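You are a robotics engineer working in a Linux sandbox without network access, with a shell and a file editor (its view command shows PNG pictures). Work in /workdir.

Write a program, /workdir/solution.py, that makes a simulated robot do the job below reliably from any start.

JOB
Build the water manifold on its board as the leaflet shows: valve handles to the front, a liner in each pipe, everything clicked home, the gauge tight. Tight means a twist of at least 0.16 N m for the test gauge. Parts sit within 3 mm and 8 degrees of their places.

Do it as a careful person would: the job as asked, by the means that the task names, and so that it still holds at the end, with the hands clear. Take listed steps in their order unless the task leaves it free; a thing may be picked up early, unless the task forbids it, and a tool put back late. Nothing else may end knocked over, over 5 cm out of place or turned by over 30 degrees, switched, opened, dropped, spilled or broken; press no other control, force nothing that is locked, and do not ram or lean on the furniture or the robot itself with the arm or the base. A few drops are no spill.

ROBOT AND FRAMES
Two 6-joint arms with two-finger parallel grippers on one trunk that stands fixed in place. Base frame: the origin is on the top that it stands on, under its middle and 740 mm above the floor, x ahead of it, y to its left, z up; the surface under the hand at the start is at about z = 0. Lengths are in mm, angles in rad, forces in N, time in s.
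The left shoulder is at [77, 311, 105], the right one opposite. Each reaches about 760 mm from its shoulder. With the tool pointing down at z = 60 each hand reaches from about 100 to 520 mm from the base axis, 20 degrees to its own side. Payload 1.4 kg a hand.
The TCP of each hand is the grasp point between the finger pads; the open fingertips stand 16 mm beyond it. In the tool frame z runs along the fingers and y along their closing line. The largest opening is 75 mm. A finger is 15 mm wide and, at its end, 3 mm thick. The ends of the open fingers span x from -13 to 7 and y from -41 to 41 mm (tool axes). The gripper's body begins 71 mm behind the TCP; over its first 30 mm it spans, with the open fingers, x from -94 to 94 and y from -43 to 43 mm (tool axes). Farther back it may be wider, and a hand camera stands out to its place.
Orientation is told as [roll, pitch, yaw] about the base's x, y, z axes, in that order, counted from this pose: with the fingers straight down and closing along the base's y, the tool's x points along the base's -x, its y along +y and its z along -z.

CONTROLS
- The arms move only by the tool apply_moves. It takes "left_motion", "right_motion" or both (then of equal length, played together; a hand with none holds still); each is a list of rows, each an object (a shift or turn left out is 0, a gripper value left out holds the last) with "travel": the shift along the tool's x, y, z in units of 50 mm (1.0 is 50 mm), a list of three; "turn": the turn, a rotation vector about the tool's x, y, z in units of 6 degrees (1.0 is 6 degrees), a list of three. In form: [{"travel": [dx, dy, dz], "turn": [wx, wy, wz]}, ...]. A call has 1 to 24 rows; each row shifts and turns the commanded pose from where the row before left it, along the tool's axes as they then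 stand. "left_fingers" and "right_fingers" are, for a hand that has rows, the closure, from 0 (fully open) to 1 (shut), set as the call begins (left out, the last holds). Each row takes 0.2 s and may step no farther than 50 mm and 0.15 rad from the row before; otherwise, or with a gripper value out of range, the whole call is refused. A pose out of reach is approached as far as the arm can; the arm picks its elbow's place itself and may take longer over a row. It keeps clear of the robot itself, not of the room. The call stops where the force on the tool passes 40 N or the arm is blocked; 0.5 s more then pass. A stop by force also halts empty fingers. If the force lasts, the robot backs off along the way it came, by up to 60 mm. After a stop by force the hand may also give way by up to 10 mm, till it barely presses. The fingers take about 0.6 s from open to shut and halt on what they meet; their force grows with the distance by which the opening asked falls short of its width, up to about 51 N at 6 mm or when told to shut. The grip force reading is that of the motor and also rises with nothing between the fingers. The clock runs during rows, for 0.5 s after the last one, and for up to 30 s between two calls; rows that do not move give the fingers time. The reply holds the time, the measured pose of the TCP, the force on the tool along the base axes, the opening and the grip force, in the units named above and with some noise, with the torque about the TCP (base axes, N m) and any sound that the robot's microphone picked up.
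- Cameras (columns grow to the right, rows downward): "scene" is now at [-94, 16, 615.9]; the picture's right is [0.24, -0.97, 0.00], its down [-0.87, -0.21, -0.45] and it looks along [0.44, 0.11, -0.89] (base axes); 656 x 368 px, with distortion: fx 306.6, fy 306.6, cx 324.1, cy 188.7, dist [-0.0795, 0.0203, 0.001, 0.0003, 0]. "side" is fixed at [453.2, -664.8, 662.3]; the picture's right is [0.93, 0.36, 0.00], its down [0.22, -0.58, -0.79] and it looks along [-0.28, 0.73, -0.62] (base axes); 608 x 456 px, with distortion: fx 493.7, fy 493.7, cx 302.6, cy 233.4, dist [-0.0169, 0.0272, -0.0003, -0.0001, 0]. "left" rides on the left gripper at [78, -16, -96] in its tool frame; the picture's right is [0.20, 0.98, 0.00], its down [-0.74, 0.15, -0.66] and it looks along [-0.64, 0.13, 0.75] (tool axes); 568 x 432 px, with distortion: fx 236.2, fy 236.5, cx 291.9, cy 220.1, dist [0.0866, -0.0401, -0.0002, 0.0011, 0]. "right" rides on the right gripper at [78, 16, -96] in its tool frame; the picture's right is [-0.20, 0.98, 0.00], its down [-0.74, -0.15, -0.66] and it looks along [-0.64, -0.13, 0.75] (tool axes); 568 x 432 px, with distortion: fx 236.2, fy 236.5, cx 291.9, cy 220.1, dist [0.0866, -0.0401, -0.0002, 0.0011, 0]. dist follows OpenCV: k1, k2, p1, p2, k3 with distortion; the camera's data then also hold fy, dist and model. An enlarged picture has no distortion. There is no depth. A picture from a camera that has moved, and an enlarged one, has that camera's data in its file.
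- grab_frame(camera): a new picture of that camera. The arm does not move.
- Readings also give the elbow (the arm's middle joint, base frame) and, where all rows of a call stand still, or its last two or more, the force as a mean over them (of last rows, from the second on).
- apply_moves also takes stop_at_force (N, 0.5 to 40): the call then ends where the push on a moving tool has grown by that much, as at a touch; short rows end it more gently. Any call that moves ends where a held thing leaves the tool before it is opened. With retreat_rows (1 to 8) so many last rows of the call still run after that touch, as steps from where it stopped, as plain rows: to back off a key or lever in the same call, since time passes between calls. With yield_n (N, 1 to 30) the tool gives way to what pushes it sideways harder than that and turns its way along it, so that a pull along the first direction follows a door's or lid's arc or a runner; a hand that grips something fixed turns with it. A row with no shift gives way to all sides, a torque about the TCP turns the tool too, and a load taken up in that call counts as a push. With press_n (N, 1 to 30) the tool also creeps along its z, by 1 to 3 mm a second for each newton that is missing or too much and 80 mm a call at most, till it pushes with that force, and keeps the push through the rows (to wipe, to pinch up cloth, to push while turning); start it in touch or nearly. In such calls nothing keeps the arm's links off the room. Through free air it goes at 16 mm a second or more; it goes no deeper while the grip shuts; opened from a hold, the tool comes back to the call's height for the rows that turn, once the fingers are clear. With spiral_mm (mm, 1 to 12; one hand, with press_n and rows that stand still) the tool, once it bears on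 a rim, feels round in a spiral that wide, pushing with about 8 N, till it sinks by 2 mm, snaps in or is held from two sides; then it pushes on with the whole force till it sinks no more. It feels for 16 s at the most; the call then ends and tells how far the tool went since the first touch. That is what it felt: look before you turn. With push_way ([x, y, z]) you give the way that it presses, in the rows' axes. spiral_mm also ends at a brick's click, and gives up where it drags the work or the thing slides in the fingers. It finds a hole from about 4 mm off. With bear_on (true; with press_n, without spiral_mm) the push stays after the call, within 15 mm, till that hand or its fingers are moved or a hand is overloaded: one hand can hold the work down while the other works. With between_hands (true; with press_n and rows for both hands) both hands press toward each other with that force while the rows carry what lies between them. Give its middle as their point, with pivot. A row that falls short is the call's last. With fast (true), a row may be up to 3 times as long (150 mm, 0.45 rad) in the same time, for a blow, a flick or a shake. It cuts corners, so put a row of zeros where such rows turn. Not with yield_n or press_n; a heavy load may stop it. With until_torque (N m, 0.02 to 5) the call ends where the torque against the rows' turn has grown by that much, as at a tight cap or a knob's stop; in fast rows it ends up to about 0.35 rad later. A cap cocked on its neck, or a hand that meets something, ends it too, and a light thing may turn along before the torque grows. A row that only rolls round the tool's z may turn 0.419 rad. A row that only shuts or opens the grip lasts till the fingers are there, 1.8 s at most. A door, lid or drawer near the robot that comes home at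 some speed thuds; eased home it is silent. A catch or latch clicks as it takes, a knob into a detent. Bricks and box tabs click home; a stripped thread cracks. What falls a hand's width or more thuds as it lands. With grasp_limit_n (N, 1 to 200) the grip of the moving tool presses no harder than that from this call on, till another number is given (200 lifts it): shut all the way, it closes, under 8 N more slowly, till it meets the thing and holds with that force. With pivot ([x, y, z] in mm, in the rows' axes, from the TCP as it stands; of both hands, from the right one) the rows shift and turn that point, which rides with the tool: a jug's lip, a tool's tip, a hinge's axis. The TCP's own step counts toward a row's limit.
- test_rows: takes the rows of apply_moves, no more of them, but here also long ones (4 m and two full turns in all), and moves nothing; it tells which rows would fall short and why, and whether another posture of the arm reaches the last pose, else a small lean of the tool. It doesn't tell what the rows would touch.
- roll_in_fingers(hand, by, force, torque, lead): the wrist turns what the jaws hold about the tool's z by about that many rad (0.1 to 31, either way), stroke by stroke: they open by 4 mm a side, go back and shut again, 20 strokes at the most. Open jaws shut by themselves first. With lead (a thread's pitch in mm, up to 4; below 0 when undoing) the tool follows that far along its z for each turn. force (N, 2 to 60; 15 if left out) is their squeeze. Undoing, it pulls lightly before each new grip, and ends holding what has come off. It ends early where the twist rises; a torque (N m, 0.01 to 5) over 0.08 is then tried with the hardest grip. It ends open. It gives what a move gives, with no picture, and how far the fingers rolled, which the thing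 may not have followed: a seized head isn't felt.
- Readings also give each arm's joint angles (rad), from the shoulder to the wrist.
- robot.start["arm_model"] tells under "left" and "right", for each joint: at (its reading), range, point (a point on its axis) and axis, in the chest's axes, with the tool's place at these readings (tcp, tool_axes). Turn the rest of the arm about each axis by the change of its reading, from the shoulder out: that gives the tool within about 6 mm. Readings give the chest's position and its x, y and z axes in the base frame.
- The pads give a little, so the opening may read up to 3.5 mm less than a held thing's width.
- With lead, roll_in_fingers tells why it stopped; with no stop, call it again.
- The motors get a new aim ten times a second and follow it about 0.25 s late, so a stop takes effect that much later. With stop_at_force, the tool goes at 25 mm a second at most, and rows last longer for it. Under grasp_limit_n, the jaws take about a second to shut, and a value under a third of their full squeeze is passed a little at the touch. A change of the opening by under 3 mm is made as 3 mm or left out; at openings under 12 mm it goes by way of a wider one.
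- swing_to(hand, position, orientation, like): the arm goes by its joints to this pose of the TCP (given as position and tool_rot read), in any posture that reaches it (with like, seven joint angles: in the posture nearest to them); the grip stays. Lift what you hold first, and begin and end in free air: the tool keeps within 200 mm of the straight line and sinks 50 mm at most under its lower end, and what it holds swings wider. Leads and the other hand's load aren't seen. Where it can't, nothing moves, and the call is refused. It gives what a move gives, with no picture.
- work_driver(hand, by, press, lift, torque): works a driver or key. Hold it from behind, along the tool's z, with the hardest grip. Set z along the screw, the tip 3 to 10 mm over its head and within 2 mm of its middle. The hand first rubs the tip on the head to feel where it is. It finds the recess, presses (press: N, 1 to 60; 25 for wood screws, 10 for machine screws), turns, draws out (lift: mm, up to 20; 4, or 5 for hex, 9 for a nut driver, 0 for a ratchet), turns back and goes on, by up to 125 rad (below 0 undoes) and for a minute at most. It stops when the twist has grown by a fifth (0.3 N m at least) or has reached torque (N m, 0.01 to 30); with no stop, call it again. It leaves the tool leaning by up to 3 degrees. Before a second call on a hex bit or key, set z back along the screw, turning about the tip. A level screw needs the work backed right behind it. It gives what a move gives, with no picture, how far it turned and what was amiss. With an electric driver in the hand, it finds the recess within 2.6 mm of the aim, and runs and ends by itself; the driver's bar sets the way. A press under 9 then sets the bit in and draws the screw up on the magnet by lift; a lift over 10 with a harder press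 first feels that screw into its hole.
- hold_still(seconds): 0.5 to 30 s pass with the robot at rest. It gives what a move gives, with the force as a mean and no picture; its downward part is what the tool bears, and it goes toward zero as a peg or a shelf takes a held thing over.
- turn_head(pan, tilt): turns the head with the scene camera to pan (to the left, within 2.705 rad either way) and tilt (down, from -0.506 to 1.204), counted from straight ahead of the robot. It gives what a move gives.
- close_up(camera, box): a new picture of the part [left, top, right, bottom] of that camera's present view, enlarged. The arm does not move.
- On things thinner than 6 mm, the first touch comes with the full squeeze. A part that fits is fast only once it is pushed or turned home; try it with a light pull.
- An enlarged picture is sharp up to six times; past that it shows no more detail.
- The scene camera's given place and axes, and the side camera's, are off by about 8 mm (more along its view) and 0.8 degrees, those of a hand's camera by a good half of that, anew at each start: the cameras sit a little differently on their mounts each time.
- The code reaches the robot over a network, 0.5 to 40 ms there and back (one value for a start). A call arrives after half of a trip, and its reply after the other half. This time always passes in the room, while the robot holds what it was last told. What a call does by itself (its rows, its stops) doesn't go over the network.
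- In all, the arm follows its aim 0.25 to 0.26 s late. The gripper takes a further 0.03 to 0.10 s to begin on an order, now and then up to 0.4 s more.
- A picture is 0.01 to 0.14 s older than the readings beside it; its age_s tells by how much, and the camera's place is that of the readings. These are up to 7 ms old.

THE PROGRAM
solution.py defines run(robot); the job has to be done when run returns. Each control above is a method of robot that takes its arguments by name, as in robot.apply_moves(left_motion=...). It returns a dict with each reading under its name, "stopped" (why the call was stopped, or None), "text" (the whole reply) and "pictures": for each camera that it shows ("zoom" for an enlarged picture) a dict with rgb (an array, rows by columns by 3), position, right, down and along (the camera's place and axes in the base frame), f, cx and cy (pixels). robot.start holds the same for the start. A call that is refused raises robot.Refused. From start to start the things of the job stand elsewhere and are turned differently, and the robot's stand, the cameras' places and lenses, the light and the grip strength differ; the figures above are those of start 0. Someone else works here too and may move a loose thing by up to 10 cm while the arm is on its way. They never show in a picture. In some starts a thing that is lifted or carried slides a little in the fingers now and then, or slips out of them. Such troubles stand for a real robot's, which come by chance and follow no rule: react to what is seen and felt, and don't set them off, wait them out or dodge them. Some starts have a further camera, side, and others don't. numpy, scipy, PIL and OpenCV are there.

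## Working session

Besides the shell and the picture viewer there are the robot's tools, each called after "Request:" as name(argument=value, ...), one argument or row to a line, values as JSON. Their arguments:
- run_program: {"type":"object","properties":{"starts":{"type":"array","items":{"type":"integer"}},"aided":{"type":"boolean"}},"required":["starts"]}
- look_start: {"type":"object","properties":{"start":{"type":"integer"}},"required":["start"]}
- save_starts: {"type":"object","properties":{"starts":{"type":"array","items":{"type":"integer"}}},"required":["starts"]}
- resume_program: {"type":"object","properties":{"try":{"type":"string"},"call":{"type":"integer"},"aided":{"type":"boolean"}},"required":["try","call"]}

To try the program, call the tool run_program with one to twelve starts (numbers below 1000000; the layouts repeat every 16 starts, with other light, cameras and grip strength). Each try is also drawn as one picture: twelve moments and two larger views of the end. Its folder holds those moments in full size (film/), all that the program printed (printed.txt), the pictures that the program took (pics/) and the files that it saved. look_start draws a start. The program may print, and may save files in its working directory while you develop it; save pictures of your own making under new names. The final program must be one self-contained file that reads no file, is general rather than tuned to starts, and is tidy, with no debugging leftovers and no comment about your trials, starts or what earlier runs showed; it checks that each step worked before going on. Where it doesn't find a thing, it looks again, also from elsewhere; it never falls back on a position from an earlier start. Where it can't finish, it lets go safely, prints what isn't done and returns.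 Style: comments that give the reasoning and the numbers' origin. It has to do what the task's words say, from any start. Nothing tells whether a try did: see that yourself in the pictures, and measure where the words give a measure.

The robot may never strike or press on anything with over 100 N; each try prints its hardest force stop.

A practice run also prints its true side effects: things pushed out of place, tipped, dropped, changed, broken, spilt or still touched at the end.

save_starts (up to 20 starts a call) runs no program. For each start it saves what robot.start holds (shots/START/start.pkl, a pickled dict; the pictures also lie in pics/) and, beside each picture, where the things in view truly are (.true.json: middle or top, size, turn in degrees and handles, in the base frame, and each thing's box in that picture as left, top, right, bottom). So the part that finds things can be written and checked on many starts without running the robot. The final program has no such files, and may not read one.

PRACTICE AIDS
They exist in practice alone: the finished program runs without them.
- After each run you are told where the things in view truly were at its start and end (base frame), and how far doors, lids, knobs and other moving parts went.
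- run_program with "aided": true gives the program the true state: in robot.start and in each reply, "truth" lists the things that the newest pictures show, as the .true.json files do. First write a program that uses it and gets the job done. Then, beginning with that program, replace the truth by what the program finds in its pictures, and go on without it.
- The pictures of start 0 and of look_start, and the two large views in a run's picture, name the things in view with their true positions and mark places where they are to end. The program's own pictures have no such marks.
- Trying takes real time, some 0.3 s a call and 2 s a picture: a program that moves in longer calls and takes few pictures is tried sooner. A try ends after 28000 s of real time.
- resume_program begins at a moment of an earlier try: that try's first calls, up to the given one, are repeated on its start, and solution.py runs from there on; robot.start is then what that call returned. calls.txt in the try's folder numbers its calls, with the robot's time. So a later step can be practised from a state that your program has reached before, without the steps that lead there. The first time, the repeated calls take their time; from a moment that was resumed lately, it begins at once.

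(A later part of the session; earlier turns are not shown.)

```bash
cd /workdir && cat src/g_find.py
```

```text
# ---------------------------------------------------------------------------------------------
# Finding things
# ---------------------------------------------------------------------------------------------

def kind_of(name):
    return name.split()[-1]


def grid(region, step):
    """Points on the table in a region (x0, x1, y0, y1)."""
    x, y = np.meshgrid(np.arange(*region[:2], step), np.arange(*region[2:], step))
    return np.c_[x.ravel(), y.ravel(), np.zeros(x.size)]


def around(point, reach):
    return point[0] - reach, point[0] + reach, point[1] - reach, point[1] + reach


RACKS = ('pipe rack', 'liner rack', 'holder')


class Finder:
    # Grid step and headings to try. The fixtures face the robot; loose things may lie anyhow.
    GRIDS = {
        'board': (8, np.arange(-20, 21, 2.5)), 'leaflet': (9, np.arange(-36, 37, 3)),
        'rack': (5, np.arange(-20, 21, 4)), 'bar': (6, np.arange(-180, 180, 3)),
        'clamp': (3, np.arange(0, 180, 10)), 'valve': (3, np.arange(0, 360, 60)),
        'gauge': (3, [0]), 'cap': (2.5, [0]), 'pipe': (2.5, [0]), 'liner': (2, [0]),
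    }
    # For a part that may have fallen: the step in heading, the tilts, and the turns about its own axis.
    TILTS = (0, 25, 50, 70, 90, 110, 135, 165, 180)
    FALLS = {
        'bar': (4, (0, 90), (0, 180)), 'clamp': (15, (0, 25, 90, 165), (0, 90)), 'valve': (20, TILTS, (0, 90, 180, 270)),
        'gauge': (24, TILTS, (0,)), 'cap': (24, TILTS, (0,)), 'pipe': (10, TILTS[:6], (0,)), 'liner': (24, TILTS, (0,)),
    }
    LOOSE = ['bar', 'first clamp', 'second clamp'] + [f'{c} {kind}' for kind in ('valve', 'cap') for c in OUTLETS]

    def __init__(self, rig):
        self.rig, self.world = rig, rig.world
        shapes = {'board': board_shape(), 'leaflet': leaflet_shape(), 'bar': bar_shape(),
                  'pipe rack': rack_shape('wood', 20, 24), 'liner rack': rack_shape('brown', 17, 14),
                  'gauge': gauge_shape(), 'holder': holder_shape(),
                  'first clamp': clamp_shape(), 'second clamp': clamp_shape()}
        for colour in OUTLETS:
            shapes.update({colour + ' valve': valve_shape(colour), colour + ' pipe': pipe_shape(colour),
                           colour + ' liner': liner_shape(), colour + ' cap': cap_shape(colour)})
        for name, shape in shapes.items():
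            self.world.add(name, shape)
        self.astray = set()     # the parts that may lie anyhow
        self.stands = {name: [(parent, seat)] for name, parent, seat in steps()}    # what they may have dropped into
        self.empty = {name: [] for name in self.stands}     # where a close look did not find them

    def known(self, name):
        return self.world.things[name].parent is not None

    def free_spot(self, name, pose, parent=None):
        """Whether a thing could be at this pose without being inside another than its parent."""
        world, frames = self.world, self.world.frames()
        middle = carry(pose, world.things[name].shape.middle()[None])
        for other, shape, at, _ in world.screens(frames):
            point = carry(inverse(at), middle)[0]
            if other not in (name, parent) and any(np.all(s.planes[:, :3] @ point + s.planes[:, 3] < 0) for s in shape.solids):
                return False
        return True

    def turn_to_handle(self, view, name, frames):
        """The turn about a valve's axis after which its handle meets most of its colour."""
        pose, camera = frames[name][0], frames[view.camera + ' camera'][0]
        *body, ring = self.world.things[name].shape.solids[:4]
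        turns = spin(2, np.arange(0, 360, 3) * DEG)
        # Points toward the outer face; the inner one mirrors the brass.
        handle = np.array([(HANDLE_X - 1, y, z) for y in range(-7, 8, 2) for z in range(26, 60, 4)])
        points = carry(turns, handle).reshape(-1, 3)
        eye = (inverse(pose) @ camera)[:3, 3]
        # The ring and the leaflet may have the same colour; what is before them tells nothing either.
        beyond = 3 * points - 2 * eye
        blind = np.any([ring.hides(eye, beyond, 1)] + [solid.hides(eye, points, 0) for solid in body], 0)
        for other, shape, at, grow in self.world.screens(frames, view.camera):
            if other != name:
                ends = beyond if other == 'leaflet' else points
                blind |= shape.hides((inverse(at) @ camera)[:3, 3], carry(inverse(at) @ pose, ends), grow)
        pixels = view.pixels(carry(inverse(camera) @ pose, points))
        tint = view.look_up(view.colour_maps(1), list(COLOURS).index(name.split()[0]), pixels)
        scores = ((tint - 0.4) * ~blind).reshape(len(turns), -1).sum(1)
        return turns[sum(np.roll(scores, k) for k in range(-2, 3)).argmax()]

    def try_pose(self, name, view, parent, pose, spread):
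        self.world.put(name, parent, pose, spread)
        if parent in SIDE:
            self.loosen(name, 3)
        return self.world.fit(view, [name])

    def choose(self, name, guesses, least=0.0):
        """Fits each guess (view, parent, pose, spread) and keeps the best, if it is good."""
        world, thing = self.world, self.world.things[name]
        best = None
        for view, parent, pose, spread in guesses:
            match = self.try_pose(name, view, parent, pose, spread)
            if kind_of(name) == 'valve' and parent == 'table' and match.good(name):
                turn = self.turn_to_handle(view, name, world.frames(match.state))
                pose = pose @ spin(2, match.state[thing.slot][5]) @ turn
                match = self.try_pose(name, view, parent, pose, (*spread[:5], 0.06))
            there = match.good(name) or (parent in SIDE and match.sound(name))
            if there and match.merit(name) > least and self.free_spot(name, world.frames(match.state)[name][0], parent):
                best, least = (match, parent, pose), match.merit(name)
        thing.parent = None
        if best:
            thing.parent, thing.pose = best[1:]
            world.accept(best[0])
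        return bool(best)

    def candidates(self, name, views, places, turns, count):
        """The views and poses that score best for a thing."""
        self.world.things[name].parent = None
        found = [(score, view, pose) for view in views
                 for score, pose in self.world.scan(view, self.world.things[name].shape, places, turns,
                                                    self.GRIDS[kind_of(name)][0], count + 1)
                 if self.free_spot(name, pose)]
        found.sort(key=lambda entry: -entry[0])
        return [(view, pose) for score, view, pose in found[:count] if score > 0.75 * found[0][0]]

    def search(self, name, views, region):
        """Looks for a thing that stands upright somewhere in a region of the table."""
        step, yaws = self.GRIDS[kind_of(name)]
        places = grid(region, step) + GAUGE_REST * (name == 'gauge') * UP
        # The place is left wide open, so that it does not pull on the camera's errors.
        spread = (4 * step, 4 * step, 0.1, 0.002, 0.002, (yaws[1] - yaws[0]) * DEG if len(yaws) > 1 else 0)
        return self.choose(name, [(view, 'table', pose, spread) for view, pose
                                  in self.candidates(name, views, places, spin(2, np.array(yaws) * DEG), 4)])

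    def search_fallen(self, name, views, region, least, empty=()):
        """Looks for a part that lies anyhow on anything low, or has dropped into its rack or its seat."""
        world, shape = self.world, self.world.things[name].shape
        pace, tilts, rolls = self.FALLS[kind_of(name)]
        turns = []
        for tilt in tilts:
            n = int(360 / pace * (np.sin(tilt * DEG) if shape.is_round else 1)) + 1
            turns += [spin(2, np.arange(n) * 2 * np.pi / n) @ spin(1, tilt * DEG) @ spin(2, roll * DEG) for roll in rolls]
        places = grid(region, self.GRIDS[kind_of(name)][0])
        places[:, 2] = Room(world, 'left', [name, *SIDE]).tops(places)
        keep = (places[:, 2] < 60) & np.all([length(places[:, :2] - place) > 30 for place in empty], 0)
        frames, camera = world.frames(), views[0].camera
        for other, screen, at, _ in world.screens(frames, camera):
            if other in ('leaflet', *SIDE):
                keep &= ~screen.hides((inverse(at) @ frames[camera + ' camera'][0])[:3, 3], carry(inverse(at), places + 15 * UP), -5)
        spread = (7, 7, 7, 0.05 if name == 'bar' else 0.2, 0.2, 0.2 * (len(rolls) > 1))
        guesses = [(view, 'table', pose, spread) for view, pose
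                   in self.candidates(name, views, places[keep], shape.grounded(np.concatenate(turns)), 10)]
        spread = (0.7, 0.7, 3, 0.02, 0.02, 0.3 * (kind_of(name) == 'valve'))
        guesses += [(view, parent, pose, spread) for parent, pose in self.stands[name] for view in views
                    if parent in frames and all(length((frames[parent][0] @ pose)[:2, 3] - place) > 15 for place in empty)]
        return self.choose(name, guesses, least)

    def inspect(self, view, name, place):
        """Makes out how a part lies near a place: in a hand's whole view, then in an enlarged picture."""
        world = self.world
        self.astray.add(name)
        if self.search_fallen(name, [view], around(place, 130), 1.2):
            middle = carry(world.pose(name), world.things[name].shape.middle()[None])[0]
            if self.search_fallen(name, [self.close_up(view.camera, name, 18)], around(middle, 24), 1.4):
                if world.things[name].parent == 'table':
                    # One picture gives its distance poorly, but it has to touch what it lies on.
                    points = carry(world.pose(name), world.things[name].shape.skin(5))
                    tops = Room(world, 'left', [name, *SIDE]).tops(points)
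                    lowest = np.argmin(points[:, 2] - tops)
                    if abs(points[lowest, 2] - tops[lowest]) < 6:
                        world.observe_height(name, points[lowest], tops[lowest])
                return True
        self.empty[name].append(place[:2])
        return False

    def share_in(self, view, name, frames):
        camera = frames[view.camera + ' camera'][0]
        return view.shows(carry(inverse(camera) @ frames[name][0], self.world.skin(name))).mean()

    def in_sight(self, view, wanted=None):
        """The wanted thing, and those known that a view shows large enough to be told from chance edges."""
        world, frames = self.world, self.world.frames()
        eye = frames[view.camera + ' camera'][0][:3, 3]
        return [name for name, thing in world.things.items() if name == wanted or (
                name in frames and thing.slot and thing.parent not in SIDE and name not in ('leaflet', 'holder')
                and self.share_in(view, name, frames) > 0.1
                and view.focal[0] * np.ptp(thing.shape.corners(), axis=0).max()
                > 28 * length(carry(frames[name][0], thing.shape.middle()[None])[0] - eye))]

    def settle(self, view, names, again=True):
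        """Fixes the camera by these things together. Returns those that are where they were thought."""
        dropped = []
        for _ in range(3):
            if not names:
                break
            match = self.world.fit(view, names)
            sound = [name for name in names if match.sound(name)]
            amiss = [name for name in names if name not in sound and match.shown[name] > 0.12]
            if sound and not amiss:
                if match.strain > 7:
                    break
                self.world.accept(match)
                # With the camera fixed, things that stand a little off are easier to find.
                return sound + self.settle(view, dropped * again, False)
            names, dropped = sound, dropped + amiss
        return []

    def fit_fingers(self, view):
        """The fingers, which always show, tell how the camera sits on the hand."""
        names = [f'{view.camera} finger {sign}' for sign in (-1, 1)]
        match = self.world.fit(view, names)
        if all(match.good(name) for name in names):
            self.world.accept(match)

    def find_board(self):
        for pan in (None, 0.0, 0.6, -0.6):
            if pan is not None:
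                self.rig.call('turn_head', pan=pan, tilt=0.95)
            if self.search('board', [self.rig.view('scene')], (120, 460, -450, 450)):
                return
        raise Trouble('the board is not to be seen')

    def tiles(self):
        """The head camera's view of the job's area, and enlarged pictures that cover it."""
        rig, middle = self.rig, self.world.pose('board')[1, 3]
        rig.call('turn_head', pan=float(np.arctan2(middle, 400)), tilt=0.95)
        whole = rig.view('scene')
        self.settle(whole, ['board'])
        tile = np.array([(x, y, z) for x in (-130, 130) for y in (-200, 200) for z in (0, 60)], float)
        tiles = [rig.close_up('scene', tile + [x, middle + y, 0]) for y in (0, 360, -360) for x in (170, 390)]
        for view in tiles[:2]:
            self.settle(view, ['board'])
        return whole, tiles

    def table_area(self):
        middle = self.world.pose('board')[1, 3]
        return 20, 590, middle - 580, middle + 580

    def fill_racks(self, tiles):
        """Finds each colour's pipe. The liners are all alike, and are looked at as they are taken."""
        spread = (0.6, 0.6, 0.3, 0.012, 0.012, 0)     # they have play in their holes
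        for colour, hole in zip(OUTLETS, RACK_HOLES):
            self.world.put(colour + ' liner', 'liner rack', shift(0, hole, LINER_REST), spread)
        frames = self.world.frames()
        view = max(tiles, key=lambda tile: self.share_in(tile, 'pipe rack', frames))
        for colour in sorted(OUTLETS, key='white'.__eq__):
            holes = [shift(0, hole, PIPE_REST) for hole in RACK_HOLES]
            self.choose(colour + ' pipe', [(view, 'pipe rack', pose, spread) for pose in holes
                                           if self.free_spot(colour + ' pipe', frames['pipe rack'][0] @ pose)])

    def outlooks(self):
        """The head camera's pictures with the arms parked, and then with the arms elsewhere."""
        for stance in (Rig.PARKED, Rig.AHEAD):
            for hand in SIDE:
                self.rig.park(hand, stance)
            yield self.tiles()

    def survey(self):
        """Finds everything with the head camera."""
        world = self.world
        for hand in SIDE:
            self.fit_fingers(self.rig.view(hand, self.rig.robot.start['pictures'][hand]))
            self.rig.park(hand)
        self.find_board()
        middle = world.pose('board')[1, 3]
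        large = {'leaflet': (330, 560, middle - 200, middle + 200), 'bar': (100, 520, middle - 250, middle + 250)}
        missing = [*large, 'pipe rack', 'liner rack', 'gauge'] + self.LOOSE[1:]
        for whole, tiles in self.outlooks():
            missing = [name for name in missing
                       if not self.search(name, [whole] if name in large else tiles, large.get(name, self.table_area()))]
            if self.known('pipe rack') and self.known('liner rack') and not all(self.known(c + ' pipe') for c in OUTLETS):
                self.fill_racks(tiles)
            if not missing:
                break
        for hand in SIDE:
            self.rig.park(hand)
        if self.known('gauge'):
            # The holder, which the gauge all but hides, takes over its place and the doubt about it.
            gauge, holder = world.things['gauge'], world.things['holder']
            holder.parent, holder.pose = 'table', gauge.pose @ shift(z=-GAUGE_REST)
            holder.slot, gauge.slot = gauge.slot, holder.slot
            world.put('gauge', 'holder', shift(z=GAUGE_REST), (0.6, 0.6, 0.3, 0.005, 0.005, 0))
        for name, thing in world.things.items():
            if thing.parent == 'table' and name != 'board':
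                # From so far off, the models' errors alone misplace a thing by some millimetres.
                world.doubt(thing.slot, (2, 2, 0, 0, 0, 0.005))
            elif thing.parent in RACKS:
                self.stands[name].append((thing.parent, thing.pose))

    def look_again(self, name):
        """Looks for a lost part with the head camera."""
        self.astray.add(name)
        for whole, tiles in self.outlooks():
            if self.search_fallen(name, [whole] if name == 'bar' else tiles, self.table_area(), 1.2, self.empty[name]):
                break
        for hand in SIDE:
            self.rig.park(hand)

    def spot(self, hand, name):
        """Takes a close look at a part before it is picked up, and at what stands next to it."""
        world, rack = self.world, self.world.things[name].parent
        view, place = self.rig.view(hand), carry(world.pose(name), world.things[name].shape.middle()[None])[0]
        loose = [other for other in self.in_sight(view, name)
                 if other in self.LOOSE and world.things[other].parent == 'table' and other not in self.astray]
        for other in loose:
            world.doubt(world.things[other].slot, (1, 1, 0, 0, 0, 0.1 * (kind_of(other) == 'valve')))
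        sound = self.settle(view, self.in_sight(view, name))
        if rack in RACKS and name not in sound:
            world.doubt(world.things[rack].slot, (3, 6, 0, 0, 0, 0.02))
            sound += self.settle(view, [other for other in self.in_sight(view, name) if rack in (other, world.things[other].parent)])
        for other in loose:
            was = world.pose(other)
            # A neighbour matters only where the fingers could meet it, and may be too hidden to be found.
            if other == name or (other not in sound and length(was[:3, 3] - place) < 110 and world.fit(view, [other]).shown[other] > 0.5):
                if not any(self.search(other, [view], around(was[:2, 3], reach)) for reach in (25, 130)) and other != name:
                    world.put(other, 'table', was, (3, 3, 0, 0, 0, 0.1))
        if name not in self.astray and (self.known(name) if name in loose else name in sound):
            return True
        return self.inspect(view, name, place)

    def loosen(self, name, by):
        """A held part may shift and swivel in the plane of the fingers, hardly across it."""
        world, thing = self.world, self.world.things[name]
        # A liner hangs by its thin flange, which lets it rock every way.
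        turns = (0.04, 0.06, 0.04) if kind_of(name) == 'liner' else (0.004, 0.03, 0.004)
        pads = shift(GRIPS[kind_of(name)].pad[0], 0, GRIPS[kind_of(name)].pad[1])
        moves = twist_map(inverse(thing.pose) @ pads) * [1, 0.15, 1, *turns] * by
        world.cover[thing.slot, thing.slot] += moves @ moves.T
        world.doubt(thing.slot, (0, 0, 0, 0, 0, 0.03 * by * (kind_of(name) == 'valve')))

    def shake(self, name):
        """Valves and pipes have a degree or so of play in their seats, and lean anew when touched."""
        if kind_of(name) in ('valve', 'pipe'):
            play = 0.012 if kind_of(name) == 'pipe' else 0.005
            self.world.doubt(self.world.things[name].slot, (0, 0, 0, play, play, 0))

    def held(self, view, name):
        """Finds a part in the fingers, where it may have slid and swivelled. Tells whether it was seen."""
        world, thing, hand = self.world, self.world.things[name], view.camera
        self.loosen(name, 0.7)
        match = world.fit(view, [name])
        if match.sound(name) and match.edges[name] > 0.72 and match.strain < 3.5:
            world.accept(match)
            return True
        kept = world.state.copy(), world.cover.copy(), thing.pose
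        tool, point = world.pose(hand), np.array(GRIPS[kind_of(name)].point, float)
        was = inverse(tool) @ world.pose(name)
        x, z = np.meshgrid(np.arange(-24, 17, 2.0), np.arange(-12, 33, 2.0))
        places = carry(tool, np.c_[x.ravel(), 0 * x.ravel() + carry(was, point[None])[0, 1], z.ravel()])
        turns = tool @ spin(1, np.arange(-48, 49, 4) * DEG) @ was
        turns[:, :3, 3] = -turns[:, :3, :3] @ point
        poses = [was] + [inverse(tool) @ pose for _, pose in world.scan(view, thing.shape, places, turns, 2, 3)]
        # Another pose has to fit clearly better than the one that is known.
        least = match.merit(name) + 0.1 if match.sound(name) else 0.0
        if self.choose(name, [(view, hand, pose, np.zeros(6)) for pose in poses], least):
            return True
        (world.state, world.cover, thing.pose), thing.parent = kept, hand
        if match.sound(name):
            world.accept(match)
        return match.sound(name)

    def close_up(self, camera, name, margin, below=0):
        """An enlarged picture of a thing, with a margin round it and so much more of what is under it."""
        corners = carry(self.world.pose(name), self.world.things[name].shape.corners())
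        box = margin * np.array([(x, y, z) for x in (-1, 1) for y in (-1, 1) for z in (-1 - below / margin, 1)])
        return self.rig.close_up(camera, (corners[:, None] + box).reshape(-1, 3))

    def sight(self, hand, name, close):
        """Looks at a held part together with the things under it. Tells whether both were seen."""
        view = self.close_up(hand, name, 8, 22) if close else self.rig.view(hand)
        return all([self.settle(view, self.in_sight(view)), self.held(view, name)])

    def cross_check(self, name):
        """A hand's camera judges distance poorly; the head's sees a held part from another side."""
        self.world.doubt(self.world.slots['scene camera'], (1.5, 1.5, 1.5, 0.002, 0.002, 0.002))
        view = self.close_up('scene', name, 8, 60)
        if self.settle(view, self.in_sight(view)):
            self.loosen(name, 0.4)
            self.settle(view, [name])
```

```bash
cd /workdir && cat src/h_plan.py
```

```text
# ---------------------------------------------------------------------------------------------
# Choosing the hand and the grasp
# ---------------------------------------------------------------------------------------------

Grip = namedtuple('Grip', 'width point pad headings alike depth push tilt')
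# A move takes a part to a seat on its parent. Of the part's tilt in the fingers, a share is made up for.
Move = namedtuple('Move', 'cost hand grasp width parent seat share', defaults=[1.0])
HEADINGS = np.arange(0, 360, 15)
PITCHES = np.arange(-20, 61, 5)
ALL_PITCHES = np.arange(-180, 180, 5)

# For each kind of part: its width in the fingers; a point of it, and the point of the pads (x, z)
# that goes there; the headings from which it can be taken; the turns that leave it looking the same;
# how deep it goes into its seat; the hardest push that it may need; and the tilt at which it still enters.
GRIPS = {
    'bar': Grip(26, (0, -4, 15.5), (0, 3), (90, 270), (0,), CRADLE_TOP - CRADLE_FLOOR, 10, 0.01),
    'clamp': Grip(24, (0, 0, 10), (0.5, 9), (0, 180), (0, 180), PIN_TOP - CRADLE_TOP, 35, 0.02),
    'gauge': Grip(50, (0, 0, 38), (0, 0), HEADINGS, HEADINGS, 10.5, 5, 0.02),
    'valve': Grip(26, (0, 0, 55), (-1, 0), (330, 345, 0, 15, 30), (0,), 20, 35, 0.02),
    'pipe': Grip(15.6, (0, 0, 70), (-1, 0), HEADINGS, HEADINGS, 21, 35, 0.03),
    'liner': Grip(15.2, (0, 0, 18.9), (1.5, 10.5), HEADINGS, HEADINGS, 18.1, 0, 0.14),
    'cap': Grip(25, (0, 0, 20), (-1, 3), HEADINGS, HEADINGS, 22, 35, 0.03),
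    'hump': Grip(0, (0, 0, 17), (1, 15), HEADINGS, (0,), 12, 35, 0),    # of a clamp, under the shut fingers
}
# Further grips, with the fingertips, for parts that have fallen over: width, point, pad and headings.
RIGHTING_GRIPS = {
    'bar': [(15.4, (0, STUB_Y['blue'], 43), (0, 10.5), (0, 180))],
    'clamp': [(24, (0, 0, 6), (0, 10.5), (0, 180)), (59.6, (0, 0, 7), (0, 10), (90, 270))],
    'gauge': [(50, (0, 0, 31), (0, 8), HEADINGS)],
    'valve': [(26, (0, 0, z), (0, 8), (0, 180)) for z in (12, 52)] + [(38, (-6, 0, 50), (0, 9), (75, 90, 105, 255, 270, 285))],
    'pipe': [(15.6, (0, 0, z), (1, 10.5), HEADINGS) for z in (42, 66)],
    'liner': [(11.7, (0, 0, 8), (0, 10.5), HEADINGS)],
    'cap': [(25, (0, 0, 15), (0, 8), HEADINGS)],
}
SPARE = 14      # how much wider than a part the fingers go down round it
HOVER = 28      # how high over its seat's mouth a part arrives
DETOUR = 4      # the cost of setting a part down on its way


def grasps(grip, pitches=PITCHES):
    """The tool's pose in the part's frame, for each pitch and heading."""
    return (shift(*grip.point) @ spin(2, HEADINGS * DEG) @ spin(1, np.pi - pitches[:, None] * DEG)
            @ shift(-grip.pad[0], 0, -grip.pad[1]))


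def only(headings):
    """The cost that rules out all other headings."""
    return np.where(np.isin(HEADINGS, headings), 0, np.inf)


def tilt_in_fingers(held, grasp):
    """The turn about a held part's foot that would bring it back to the tilt of the planned grasp."""
    return as_six(inverse(held) @ inverse(grasp)) * [0, 0, 0, 1, 1, 0]


class Planner:
    def __init__(self, world):
        self.world = world

    def rises(self, name, pose, tools):
        """How far over its grasp the hand looks at a part, and how far it lifts it."""
        heights = carry(pose, self.world.things[name].shape.corners())[:, 2]
        look = max(Room.LOOSE_TOP, heights.max()) + 31 - tools[..., 2, 3]     # the fingertips stay 15 mm over it
        return look, (100 if kind_of(name) == 'pipe' else 80) - heights.min()

    def raised(self, hand, tools, rise):
        """Tool poses so much higher, leaning outward where the wrist would else be at its stop."""
        poses = shift(z=rise) @ tools
        wrist = self.world.read_for(hand, np.nan_to_num(posture(hand, poses), nan=1.0))[..., 3]
        out = poses[..., :2, 3] - arm_base(hand)[:2, 3]
        yaw = np.arctan2(out[..., 1], out[..., 0])
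        turn = spin(2, yaw) @ spin(1, -np.clip(wrist + 0.16 - JOINT_HIGH[3], 0, 0.25)) @ spin(2, -yaw)
        poses[..., :3, :3] = (turn @ poses)[..., :3, :3]
        return poses

    def rate(self, room, tools, stops, opening, push=0.0, spare=1.0):
        """The cost of each tool pose, by the joints' room and the gaps round the hand.

        Each stop is a rise over the pose and the floor that the hand has to clear there.
        """
        hand, costs = room.hand, np.zeros(tools.shape[:-2])
        for i, (rise, floor) in enumerate(stops):
            true = posture(hand, self.raised(hand, tools, rise) if floor else shift(z=rise) @ tools)
            live = np.isfinite(costs) & (joint_room(true) > -0.1)
            costs[~live] = np.inf
            if not live.any():
                break
            true = true[live]
            read = self.world.read_for(hand, true)
            slack = joint_room(read) - 0.035 * spare
            if push and i == 0:
                slack = np.minimum(slack, joint_room(read + give(hand, read, -push * UP)) + 0.03 * (1 - spare))
            tips, rest = room.clearance(true, opening, None, floor)
            gap = np.minimum(tips - 2 * spare, rest - 4 * spare)
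            cost = 0.5 * np.exp(-np.maximum(slack, 0) / 0.04) + 1.5 * np.exp(-np.maximum(gap, 0) / 4)
            cost += abs(true[:, 4:] - [np.pi / 2, 0]) @ [0.2, 0.05]
            costs[live] += np.where((slack > 0) & (gap > 0), cost, np.inf)
        return costs

    def taking(self, room, name, pose, grip, pitches=PITCHES):
        tools = pose @ grasps(grip, pitches)
        look, lift = self.rises(name, pose, tools)
        costs = self.rate(room, tools, [(3, 0), (25, 0), (look, Room.LOOSE_TOP), (lift, Room.LOOSE_TOP)], grip.width + SPARE)
        if kind_of(name) == 'valve':    # its turn shows best with the handle toward the camera
            costs += 0.6 * np.sin(HEADINGS * DEG) ** 2
        # The open fingers go straight down past the part, so their closing line has to be about level.
        slant = abs(tools[..., 2, 1])
        return costs + only(grip.headings) + np.where(slant < 0.35, 10 * slant ** 2, np.inf)

    def seating(self, room, name, tools, spare=1.0):
        grip = GRIPS[kind_of(name)]
        stops = [(11 if kind_of(name) == 'liner' else 4, 0), (grip.depth + 8, 0), (grip.depth + HOVER, 1)]
        # A pitched hand pushes with its weak wrist, and its camera sees the seat from the side.
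        pitch = 180 - lean(tools) / DEG
        costs = self.rate(room, tools, stops, grip.width + 10, grip.push, spare) + (pitch / 25) ** 2
        if kind_of(name) == 'gauge' and spare == 1:     # the hand has to turn it upright there
            costs += np.select([pitch < 3, pitch < 16], [0, 3], np.inf)
        return costs

    def best(self, hand, name, taking, leaving, parent, seat, turns):
        """The cheapest grasp that serves at both ends, with the part left in any of these turns."""
        grip = GRIPS[kind_of(name)]
        total = np.array([taking + np.roll(leaving, -list(HEADINGS).index(turn), 1) for turn in turns])
        turn, pitch, heading_ = np.unravel_index(total.argmin(), total.shape)
        return Move(total.min(), hand, grasps(grip)[pitch, heading_], grip.width, parent, seat @ spin(2, turns[turn] * DEG))

    def resting_places(self, room, hands):
        """A few places on the table with free room round them, the best for these arms first."""
        places = grid((120, 400, -500, 500), 10)
        free = room.gaps(places[:, None] + np.vstack([20 * circle(6), 40 * circle(12)]) + 10 * UP, -30).min(1)
        reach = np.array([length(places[:, :2] - arm_base(hand)[:2, 3]) for hand in hands])
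        costs = np.where((free > 0) & (reach.min(0) > 215), abs(reach.max(0) - 300) - 4 * free, np.inf)
        for _ in range(5):
            place = places[costs.argmin()]
            if np.isfinite(costs.min()):
                yield shift(*place)
            costs[length(places - place) < 50] = np.inf

    def relays(self, rooms, name, taking, seating, parent, seat):
        """Moves to a place on the table from which the part can be taken to its seat."""
        grip = GRIPS[kind_of(name)]
        for place in self.resting_places(rooms['left'], SIDE):
            # The part will not stand quite where it was meant to, so the way on must allow for that.
            there = {hand: [self.taking(rooms[hand], name, place @ shift(*aside), grip._replace(headings=HEADINGS))
                            for aside in 7 * circle(3)] for hand in SIDE}
            there = {hand: np.max(costs, 0) for hand, costs in there.items()}
            for turn in HEADINGS[::2] if len(grip.alike) < 3 else (0,):
                onward = min(self.best(hand, name, np.roll(there[hand], -list(HEADINGS).index(turn), 1) + only(grip.headings),
                                       seating[hand], parent, seat, grip.alike).cost for hand in SIDE)
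                for hand in SIDE:
                    move = self.best(hand, name, taking[hand], there[hand], 'table', place,
                                     (turn,) if len(grip.alike) < 3 else grip.alike)
                    yield move._replace(cost=move.cost + onward + DETOUR)

    def rightings(self, rooms, name, bias):
        """Moves that take a fallen part as nearly from its top end as the table lets the hand."""
        main = GRIPS[kind_of(name)]
        for grip in [main] + [Grip(*spare, *main[4:]) for spare in RIGHTING_GRIPS[kind_of(name)]]:
            choice = grasps(grip, ALL_PITCHES)
            for hand in SIDE:
                costs = self.taking(rooms[hand], name, self.world.pose(name), grip, ALL_PITCHES)
                costs += bias(hand, choice) + abs(ALL_PITCHES[:, None]) / 6
                yield Move(costs.min(), hand, choice.reshape(-1, 4, 4)[costs.argmin()], grip.width, 'table', None)

    def looks(self, rooms, name):
        """Moves that only bring a hand over a part."""
        pose = self.world.pose(name)
        tools = shift(*carry(pose, self.world.things[name].shape.middle()[None])[0]) @ grasps(GRIPS['hump'])
        for hand in SIDE:
            costs = self.rate(rooms[hand], tools, [(self.rises(name, pose, tools)[0], Room.LOOSE_TOP)], 40) + abs(PITCHES[:, None]) / 30
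            yield Move(costs.min(), hand, inverse(pose) @ tools.reshape(-1, 4, 4)[costs.argmin()], 40 - SPARE, 'table', None)

    def plan(self, name, parent, seat, at_work, arrived):
        """The next move of a part: to its seat, or else to a place from which it can be taken there."""
        world, grip, pose = self.world, GRIPS[kind_of(name)], self.world.pose(name)
        rooms = {hand: Room(world, hand, [name, *SIDE]) for hand in SIDE}

        def bias(hand, choice):
            """Changing arms takes time; a hand over the part keeps its turn unless another is much better."""
            unlike = np.minimum(3 - np.sum((pose @ choice)[..., :3, :3] * world.pose(hand)[:3, :3], (2, 3)), 1)
            return arrived * unlike if hand == at_work else 0.8 + arrived

        def cheapest():
            return min(moves, key=lambda move: move.cost)

        taking = {hand: self.taking(rooms[hand], name, pose, grip) + bias(hand, grasps(grip)) for hand in SIDE}
        seating = {hand: self.seating(rooms[hand], name, world.pose(parent) @ seat @ grasps(grip)) for hand in SIDE}
        moves = [self.best(hand, name, taking[hand], seating[hand], parent, seat, grip.alike) for hand in SIDE]
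        if world.things[name].parent != parent:
            if cheapest().cost > DETOUR + 3 and any(np.isfinite(costs).any() for costs in taking.values()):
                moves += self.relays(rooms, name, taking, seating, parent, seat)
            if cheapest().cost == np.inf:
                # From afar a part's pose may be misjudged, so the hand first goes to look.
                moves += self.rightings(rooms, name, bias) if arrived else self.looks(rooms, name)
        if cheapest().cost == np.inf:
            raise Trouble(f'no grasp takes the {name} to its place')
        return cheapest()

    def pushing(self, name):
        """The hand, and its pose against a clamp, that pushes the clamp home."""
        tools = self.world.pose(name) @ grasps(GRIPS['hump'])
        costs = {hand: self.seating(Room(self.world, hand, [name, *SIDE]), 'hump', tools) for hand in SIDE}
        hand = min(SIDE, key=lambda hand: costs[hand].min())
        if not np.isfinite(costs[hand].min()):
            raise Trouble(f'no hand gets at the {name}')
        return hand, grasps(GRIPS['hump']).reshape(-1, 4, 4)[costs[hand].argmin()]

    def setting_down(self, room, tools, move, spare=0.3):
        return self.rate(room, tools, [(3, 0), (25, 0), (85, Room.LOOSE_TOP)], move.width + 12, 0, spare)

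    def aim(self, name, move, turns):
        """Fits a move to the way that the part now lies in the fingers. None if the arm cannot follow it."""
        world, grip = self.world, GRIPS[kind_of(name)]
        room, tool = Room(world, move.hand, [name, *SIDE]), world.pose(move.hand)
        held = inverse(tool) @ world.pose(name)
        tilt, shares = tilt_in_fingers(held, move.grasp), np.linspace(1, 0, 5)
        seats = move.seat @ spin(2, np.array(turns) * DEG)
        tools = world.pose(move.parent) @ seats[:, None] @ inverse(np.array([held @ nudge(tilt * (1 - share)) for share in shares]))
        if move.parent == 'table':
            costs = self.setting_down(room, tools, move)
        else:
            costs = self.seating(room, name, tools, 0.3)
        left = (1 - shares) * length(tilt) / grip.tilt
        costs += np.where(left <= 1, 3 * left ** 2, np.inf) + 0.3 * (np.array(turns) > 0)[:, None]
        turn, share = np.unravel_index(costs.argmin(), costs.shape)
        return move._replace(seat=seats[turn], share=shares[share]) if np.isfinite(costs.min()) else None

    def rest(self, name, move):
        """A move that sets the held part on the table, as upright as the hand can, to be taken anew."""
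        world, shape = self.world, self.world.things[name].shape
        room, held = Room(world, move.hand, [name, *SIDE]), inverse(world.pose(move.hand)) @ world.pose(name)
        turns = spin(2, HEADINGS * DEG) @ spin(1, np.pi - np.arange(-70, 71, 2.5)[:, None] * DEG) @ held
        places = [*self.resting_places(room, [move.hand]), shift(*carry(world.pose(name), shape.middle()[None])[0, :2])]
        seats = (np.array(places)[:, None, None] @ shape.grounded(turns)).reshape(-1, 4, 4)
        seats = seats[room.gaps(carry(seats, shape.skin(16)) + 6 * UP).min(1) > 4]
        tools = seats @ inverse(held)
        costs = self.setting_down(room, tools, move, 1) + lean(seats) / (3 * DEG) + ((180 - lean(tools) / DEG) / 50) ** 2
        # Should it tip over, its top end had best not point away from the arm, which cannot lean inward.
        costs += 3 * np.maximum(0, np.sum(seats[:, :3, 2] * unit(seats[:, :3, 3] - arm_base(move.hand)[:3, 3]) * [1, 1, 0], 1))
        if not np.isfinite(costs).any():
            raise Trouble(f'there is nowhere to set the {name} down')
        return move._replace(parent='table', seat=seats[costs.argmin()], share=1.0)
```

```bash
cd /workdir && cat src/i_job.py
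```

```text
# ---------------------------------------------------------------------------------------------
# The job
# ---------------------------------------------------------------------------------------------

BAR_WEIGHT = 6.5
SNAPS = ('clamp', 'valve', 'pipe', 'cap')
SMALL = ('pipe', 'liner', 'cap')    # these are aimed by enlarged pictures


def steps():
    """The leaflet's steps: each part, the thing it sits on, and its pose there."""
    yield 'bar', 'board', shift(z=CRADLE_FLOOR)
    yield 'first clamp', 'board', shift(0, PIN_Y, CRADLE_TOP)
    yield 'second clamp', 'board', shift(0, -PIN_Y, CRADLE_TOP)
    yield 'gauge', 'bar', shift(0, PORT_Y, PORT_TOP - GRIPS['gauge'].depth)
    for colour in OUTLETS:
        yield colour + ' valve', 'bar', shift(0, STUB_Y[colour], STUB_TOP - GRIPS['valve'].depth)
    for kind, under, top in (('pipe', 'valve', 66), ('liner', 'pipe', 83.8), ('cap', 'pipe', 85.3)):
        for colour in OUTLETS:
            yield f'{colour} {kind}', f'{colour} {under}', shift(z=top - GRIPS[kind].depth)


class Job:
    def __init__(self, robot):
        self.rig = Rig(robot)
        self.world = self.rig.world
        self.finder, self.planner = Finder(self.rig), Planner(self.world)
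        self.hand = None    # the one at work; the other is parked
        self.move = None    # of the part in hand
        self.origin = None  # the parent and the pose from which that was taken
        self.troubles = Trouble, robot.Refused, np.linalg.LinAlgError
        self.done = []
        self.fast = set()   # the parts that were heard to snap home, and the gauge once tight

    def use(self, hand):
        if self.hand not in (hand, None):
            self.rig.park(self.hand)
        self.hand = hand

    def holds(self, name):
        return self.world.things[name].parent in SIDE

    def held(self, name):
        """A held part's pose in the tool."""
        return inverse(self.world.pose(self.hand)) @ self.world.pose(name)

    def seat(self):
        return self.world.pose(self.move.parent) @ self.move.seat

    def over(self, name, rise):
        """The tool's pose that has the held part so high over its seat."""
        held = self.held(name)
        left = tilt_in_fingers(held, self.move.grasp) * (1 - self.move.share)
        return self.world.pose(self.move.parent) @ shift(z=rise) @ self.move.seat @ inverse(held @ nudge(left))

    def offset(self, name):
        """Where a part is thought to be, against its seat."""
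        pose = inverse(self.world.pose(self.move.parent)) @ self.world.pose(name)
        return np.r_[pose[:3, 3] - self.move.seat[:3, 3], as_six(inverse(self.move.seat) @ pose)[3:]]

    def foot(self, name):
        """The lowest corners of a held part, in the tool."""
        corners = self.world.things[name].shape.corners()
        return carry(self.held(name), corners[corners[:, 2] < 2])

    def height(self, name):
        """How high the highest point of a held part's foot is over its seat."""
        return carry(inverse(self.seat()) @ self.world.pose(self.hand), self.foot(name))[:, 2].max()

    def approach(self, name, parent, seat):
        """Brings a hand over a part, and returns that pose once the part is seen right under it."""
        world, rig = self.world, self.rig
        seen = False
        for _ in range(8):
            if not self.finder.known(name):
                self.finder.look_again(name)
                self.hand, seen = None, False
            if not self.finder.known(name):
                raise Trouble(f'the {name} is not to be found')
            move = self.move = self.planner.plan(name, parent, seat, self.hand, seen)
            pose = world.pose(name)
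            above = self.planner.raised(move.hand, pose @ move.grasp, self.planner.rises(name, pose, pose @ move.grasp)[0])
            off = as_six(inverse(world.pose(move.hand)) @ above)
            if seen and move.hand == self.hand and length(off[:3]) < 30 and length(off[3:]) < 0.45:
                return above
            self.use(move.hand)
            rig.travel(move.hand, posture(move.hand, above), move.width + SPARE)
            seen = self.finder.spot(move.hand, name)
        raise Trouble(f'the {name} cannot be made out')

    def take(self, name, parent, seat):
        """Closes a hand on a part, and lifts it unless it stands in its seat already."""
        world, rig, grip = self.world, self.rig, GRIPS[kind_of(name)]
        above = self.approach(name, parent, seat)
        hand, pose, seated = self.hand, world.pose(name), world.things[name].parent == parent
        tool = pose @ self.move.grasp
        self.origin = world.things[name].parent, inverse(world.pose(world.things[name].parent)) @ pose
        if abs(world.opening[hand] - self.move.width - SPARE) > 4:
            rig.set_fingers(hand, self.move.width + SPARE)
        rig.steer(hand, above, 25)
        rig.steer(hand, shift(z=15) @ tool, 20)
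        rig.servo(hand, tool, 0.7 if kind_of(name) == 'liner' else 1.8, pace=10)
        if abs(rig.set_fingers(hand, 0) - self.move.width) > 3.8:
            self.finder.astray.add(name)
            raise Trouble(f'the fingers did not close on the {name}')
        # The flat fingers square the part up and centre it; only its place in their plane stays.
        off = as_six(inverse(world.pose(hand)) @ tool) * [1, 0, 1, 0, 1, 0]
        world.put(name, hand, nudge(off) @ inverse(self.move.grasp), (0, 0, 0, 0, 0, 0.12 * (kind_of(name) == 'valve')))
        self.finder.loosen(name, 1.5)
        if seated and self.move.parent == parent:
            if len(grip.alike) > 1:
                turn = heading(inverse(world.pose(parent) @ seat) @ pose)
                step = 2 * np.pi / len(grip.alike)
                self.move = self.move._replace(seat=seat @ spin(2, step * round(turn / step)))
            return self.sight(name)
        rig.weight[hand] = BAR_WEIGHT * (name == 'bar')
        rig.steer(hand, shift(z=25) @ tool, 12)
        rig.servo(hand, self.planner.raised(hand, tool, self.planner.rises(name, pose, tool)[1]), 6, pace=25)
        self.finder.held(self.finder.close_up(hand, name, 15) if kind_of(name) in SMALL else rig.view(hand), name)

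    def sight(self, name, close=None):
        """Looks at the held part and its seat; failing that, in the other enlargement."""
        close = kind_of(name) in SMALL if close is None else close
        self.finder.shake(self.move.parent)
        if not (self.finder.sight(self.hand, name, close) or self.finder.sight(self.hand, name, not close)):
            raise Trouble(f'the {name} or its seat cannot be made out')

    def keep_aim(self, name):
        aimed = self.planner.aim(name, self.move, (0,))
        if not aimed:
            raise Trouble(f'the {name} has shifted in the fingers')
        self.move = aimed

    def bring(self, name, rise):
        """Carries the held part over its seat, with room to spare should it slide, and looks at both."""
        load = self.world.things[name].shape, self.held(name)
        above = self.planner.raised(self.hand, self.over(name, rise), HOVER)
        self.rig.travel(self.hand, self.rig.reach(self.hand, above), load=load)
        self.sight(name, False)
        self.keep_aim(name)

    def enter(self, name):
        """Gets the held part's foot into its seat. Where it lands on the rim, it is lifted and aimed anew."""
        rig, hand, mouth = self.rig, self.hand, GRIPS[kind_of(name)].depth
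        # A miss that the pictures do not show is searched for on a small circle.
        for aside in shift(*np.vstack([np.zeros((2, 3)), 1.3 * circle(6)[[0, 3, 1, 4, 2, 5]]]).T):
            rig.servo(hand, aside @ self.over(name, mouth + 5), 1.5, self.foot(name))
            self.sight(name)
            if kind_of(name) in SMALL:
                self.finder.cross_check(name)
            self.keep_aim(name)
            rig.servo(hand, aside @ self.over(name, mouth + 2.5), 0.6, self.foot(name))
            for rise in (mouth - 3, mouth - 8):
                rig.steer(hand, aside @ self.over(name, rise), 4, free=False)
            if name == 'bar':
                # The cradles' end walls have no lead-in: an end that lands on one is slid off it.
                for along in (0, 4, -4, 0):
                    rig.steer(hand, shift(*along * self.seat()[:3, 1]) @ self.over(name, 14), 4, free=False)
            self.sight(name)
            if self.height(name) < mouth - (4.5 if name == 'bar' else 2.5):
                return
        raise Trouble(f'the {name} does not enter its seat')

    def lower(self, name):
        """Lowers the held part till it is home or holds the hand up. A liner falls the rest of the way."""
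        lowest = 6 if kind_of(name) == 'liner' and self.move.parent != 'table' else -4
        for rise in np.arange(self.offset(name)[2] - 7, lowest - 5, -7):
            self.rig.steer(self.hand, self.over(name, max(rise, lowest)), 4, free=False)
            if self.offset(name)[2] > rise + 5:
                break

    def let_go(self, name):
        """Opens the fingers with the arm slack, and draws the hand up and clear."""
        world, rig, hand, kind = self.world, self.rig, self.hand, kind_of(name)
        rig.weight[hand] = 0.0
        rig.play(hand, [rig.lead(hand, world.q[hand], 0.5)] * 2)
        proud = kind in SNAPS and name not in self.fast and self.move.parent != 'table'
        world.put(name, self.move.parent, self.move.seat @ shift(z=proud * max(0, self.offset(name)[2])),
                  (0.4, 0.4, 2, 0.008, 0.008, 0.1 * (kind == 'valve')))
        for touched in (name, name, self.move.parent):
            self.finder.shake(touched)
        rig.set_fingers(hand, self.move.width + 12)
        top = carry(world.pose(name), world.things[name].shape.corners())[:, 2].max()
        tool = world.pose(hand)
        rig.steer(hand, shift(z=12) @ tool, 8)
        rig.steer(hand, self.planner.raised(hand, tool, max(top, Room.LOOSE_TOP) + 30 - tool[2, 3]), 20)

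    def set_down(self, name):
        self.bring(name, 15)
        self.lower(name)
        self.let_go(name)
        self.world.doubt(self.world.things[name].slot, (2, 2, 0, 0, 0, 0))
        if name not in self.finder.LOOSE:   # it stands on a narrow foot
            self.finder.astray.add(name)

    def screw(self):
        """Screws the gauge in, stroke by stroke, and tightens it."""
        world, rig, hand = self.world, self.rig, self.hand
        level = list(PITCHES).index(0)
        seat = self.seat()
        tools = seat @ shift(z=2) @ grasps(GRIPS['gauge'])[level]
        free = np.isfinite(self.planner.seating(Room(world, hand, ['gauge', *SIDE]), 'gauge', seat @ grasps(GRIPS['gauge'])[level]))
        # A stroke goes clockwise over the longest run of headings that the arm has room for.
        joined = free & np.roll(free, 1) & (abs(np.diff(posture(hand, tools)[np.arange(-1, len(tools)), 5])) < 1)
        runs = [np.argmin(np.roll(joined, -1 - i)[::-1]) for i in range(len(tools))]
        first, stroke = tools[np.argmax(runs)], max(runs) * 15 * DEG
        if stroke < 0.5:
            raise Trouble('there is no room to turn the gauge')

        def turn(start, end, push=0.0):
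            """Turns the tool clockwise about the port. Returns the twist, by the lag of the wrist's roll."""
            angles = np.linspace(start, end, int(abs(end - start) / 0.13) + 2)[1:]
            lag = rig.follow(hand, seat @ spin(2, -angles) @ inverse(seat) @ first, push)
            return SIDE[hand] * lag[5] * STIFFNESS[5] / 1000

        def regrip(angle, squeeze):
            rig.set_fingers(hand, GRIPS['gauge'].width + 12)
            turn(angle, 0)
            rig.servo(hand, first, 1.5)
            if abs(rig.set_fingers(hand, 0, squeeze) - GRIPS['gauge'].width) > 4:
                raise Trouble('the gauge is out of its port')

        world.put('gauge', 'bar', self.move.seat, (0.3, 0.3, 0.5, 0.008, 0.008, 0))
        angle = (heading(first) - heading(world.pose(hand)) + 0.2) % (2 * np.pi) - 0.2
        # The thread has four turns. A grip of 8 N slips at about 0.25 N m, which ends the free run
        # gently; one of 20 N slips at about 0.55 N m, well over the twist asked for and friction.
        for _ in range(int(6 * 2 * np.pi / stroke) + 3):
            regrip(angle, 8)
            angle = stroke
            if turn(0, stroke, 2) > 0.15:
                regrip(angle, 20)
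                twists = []
                for angle in np.arange(0.1, 0.51, 0.1):
                    twists.append(turn(angle - 0.1, angle))
                if max(twists) > 0.35:
                    return self.fast.add('gauge')
        raise Trouble('the gauge does not get tight')

    def is_home(self, name):
        """Looks at a part that was let go. Half the allowed offsets leave room for the look's own error."""
        view = self.finder.close_up(self.hand, name, 10, 30) if kind_of(name) in SMALL else self.rig.view(self.hand)
        if not (name in self.finder.settle(view, self.finder.in_sight(view, name)) or name in self.fast):
            self.world.things[name].parent = None
            return False
        off = self.offset(name)
        if kind_of(name) in SNAPS:
            return name in self.fast and abs(off[5]) < 4 * DEG
        return name == 'gauge' or abs(off[2]) < 1.5

    def advance(self, name, parent, seat, misses):
        """Takes a part on by one move, from wherever it is. Tells whether it is then home."""
        kind = kind_of(name)
        if not self.holds(name):
            self.take(name, parent, seat)
        snaps = self.rig.snaps
        carried = self.move.parent == 'table' or self.height(name) > GRIPS[kind].depth or length(self.offset(name)[:2]) > 8
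        if carried:
            aimed = misses < 2 and self.move.seat is not None and self.planner.aim(name, self.move, GRIPS[kind].alike)
            self.move = aimed or self.planner.rest(name, self.move)
            if self.move.parent == 'table':
                self.set_down(name)
                return False
            self.bring(name, GRIPS[kind].depth)
            self.enter(name)
        if name == 'gauge':
            self.screw()
        else:
            self.lower(name)
            # A hand that leans far would push askew, so it first takes the part anew in its seat.
            if kind in SNAPS and name not in self.fast and not (carried and lean(self.move.grasp) < 143 * DEG):
                self.rig.press(self.hand, self.over(name, 0), snaps)
            if self.rig.snaps > snaps:
                self.fast.add(name)
        self.let_go(name)
        return self.is_home(name)

    def back_off(self, name):
        """After a failure the hand goes straight up till it is clear, with the part if it holds it."""
        world, rig, hand = self.world, self.rig, self.hand
        if self.holds(name) and name in self.fast:
            return self.let_go(name)
        load = (world.things[name].shape, self.held(name)) if self.holds(name) else None
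        if not load:
            rig.set_fingers(hand, max(world.opening[hand], self.move.width + SPARE))
        rises = np.arange(0, 130, 10)
        poses = self.planner.raised(hand, np.array([world.pose(hand)] * len(rises)), rises)
        true = posture(hand, poses)
        within = np.flatnonzero(joint_room(true) > 0)
        if len(within):
            gaps = np.minimum(*Room(world, hand).clearance(true[within], world.opening[hand], load, Room.LOOSE_TOP))
            rig.servo(hand, poses[within[np.minimum(gaps, 12).argmax()]], 4, pace=10)

    def mark_slip(self, name, parent, seat):
        """A part that has slipped is taken to be in its seat if it was over that, else where it came from."""
        over_seat = length((inverse(self.world.pose(parent) @ seat) @ self.world.pose(self.hand))[:2, 3]) < 20
        self.world.put(name, *((parent, seat) if over_seat else self.origin), (1, 1, 1, 0.02, 0.02, 0))
        self.finder.astray.add(name)

    def fit(self, name, parent, seat):
        """One part, from where it lies to its seat. A part that keeps missing is set down and taken anew."""
        misses = 0
        for _ in range(14):
            try:
                if self.advance(name, parent, seat, misses):
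                    return
                misses = 0
            except self.troubles as trouble:
                print(f'Trying again: {trouble}.')
                if isinstance(trouble, Slip):
                    self.mark_slip(name, parent, seat)
                misses = (misses + 1) * self.holds(name)
                self.calmly(self.back_off, name)
        raise Trouble(f'the {name} could not be fitted')

    def push_home(self, name):
        """Pushes on a clamp with the shut fingers, as the gauge leaves no room to grip it."""
        world, rig = self.world, self.rig
        hand, grasp = self.planner.pushing(name)
        self.use(hand)
        above = self.planner.raised(hand, world.pose(name) @ grasp, GRIPS['hump'].depth + HOVER)
        rig.travel(hand, rig.reach(hand, above), 1)
        world.doubt(world.things[name].slot, (0, 0, 2, 0, 0, 0))
        view = rig.view(hand)
        self.finder.settle(view, self.finder.in_sight(view, name))
        rig.servo(hand, shift(z=6) @ world.pose(name) @ grasp, 1.5)
        rig.press(hand, world.pose(name) @ grasp, rig.snaps)
        rig.steer(hand, above, 12)

    def build(self):
        self.finder.survey()
        for name, parent, seat in steps():
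            self.fit(name, parent, seat)
            self.done.append(name)
            # A sideways push on a tall part rolls the bar, which can lever a clamp off its catch.
            if self.rig.popped:
                self.rig.popped = False
                for clamp in (part for part in self.done if kind_of(part) == 'clamp'):
                    self.calmly(self.push_home, clamp)

    def give_up(self):
        for name in [name for name, _, _ in steps() if self.holds(name)]:
            self.move = self.planner.rest(name, self.move)
            self.set_down(name)

    def calmly(self, action, *arguments):
        """Does what can be done of an action that only clears up."""
        try:
            if self.hand:
                action(*arguments)
        except self.troubles as trouble:
            print(f'While clearing up: {trouble}.')


def run(robot):
    job = Job(robot)
    try:
        job.build()
    except job.troubles as trouble:
        print(f'Stopping: {trouble}.')
        job.calmly(job.give_up)
    job.calmly(job.use, None)
    left = [name for name, _, _ in steps() if name not in job.done]
    print('Not fitted: ' + ', '.join(left) + '.' if left else 'The manifold is built.')
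```

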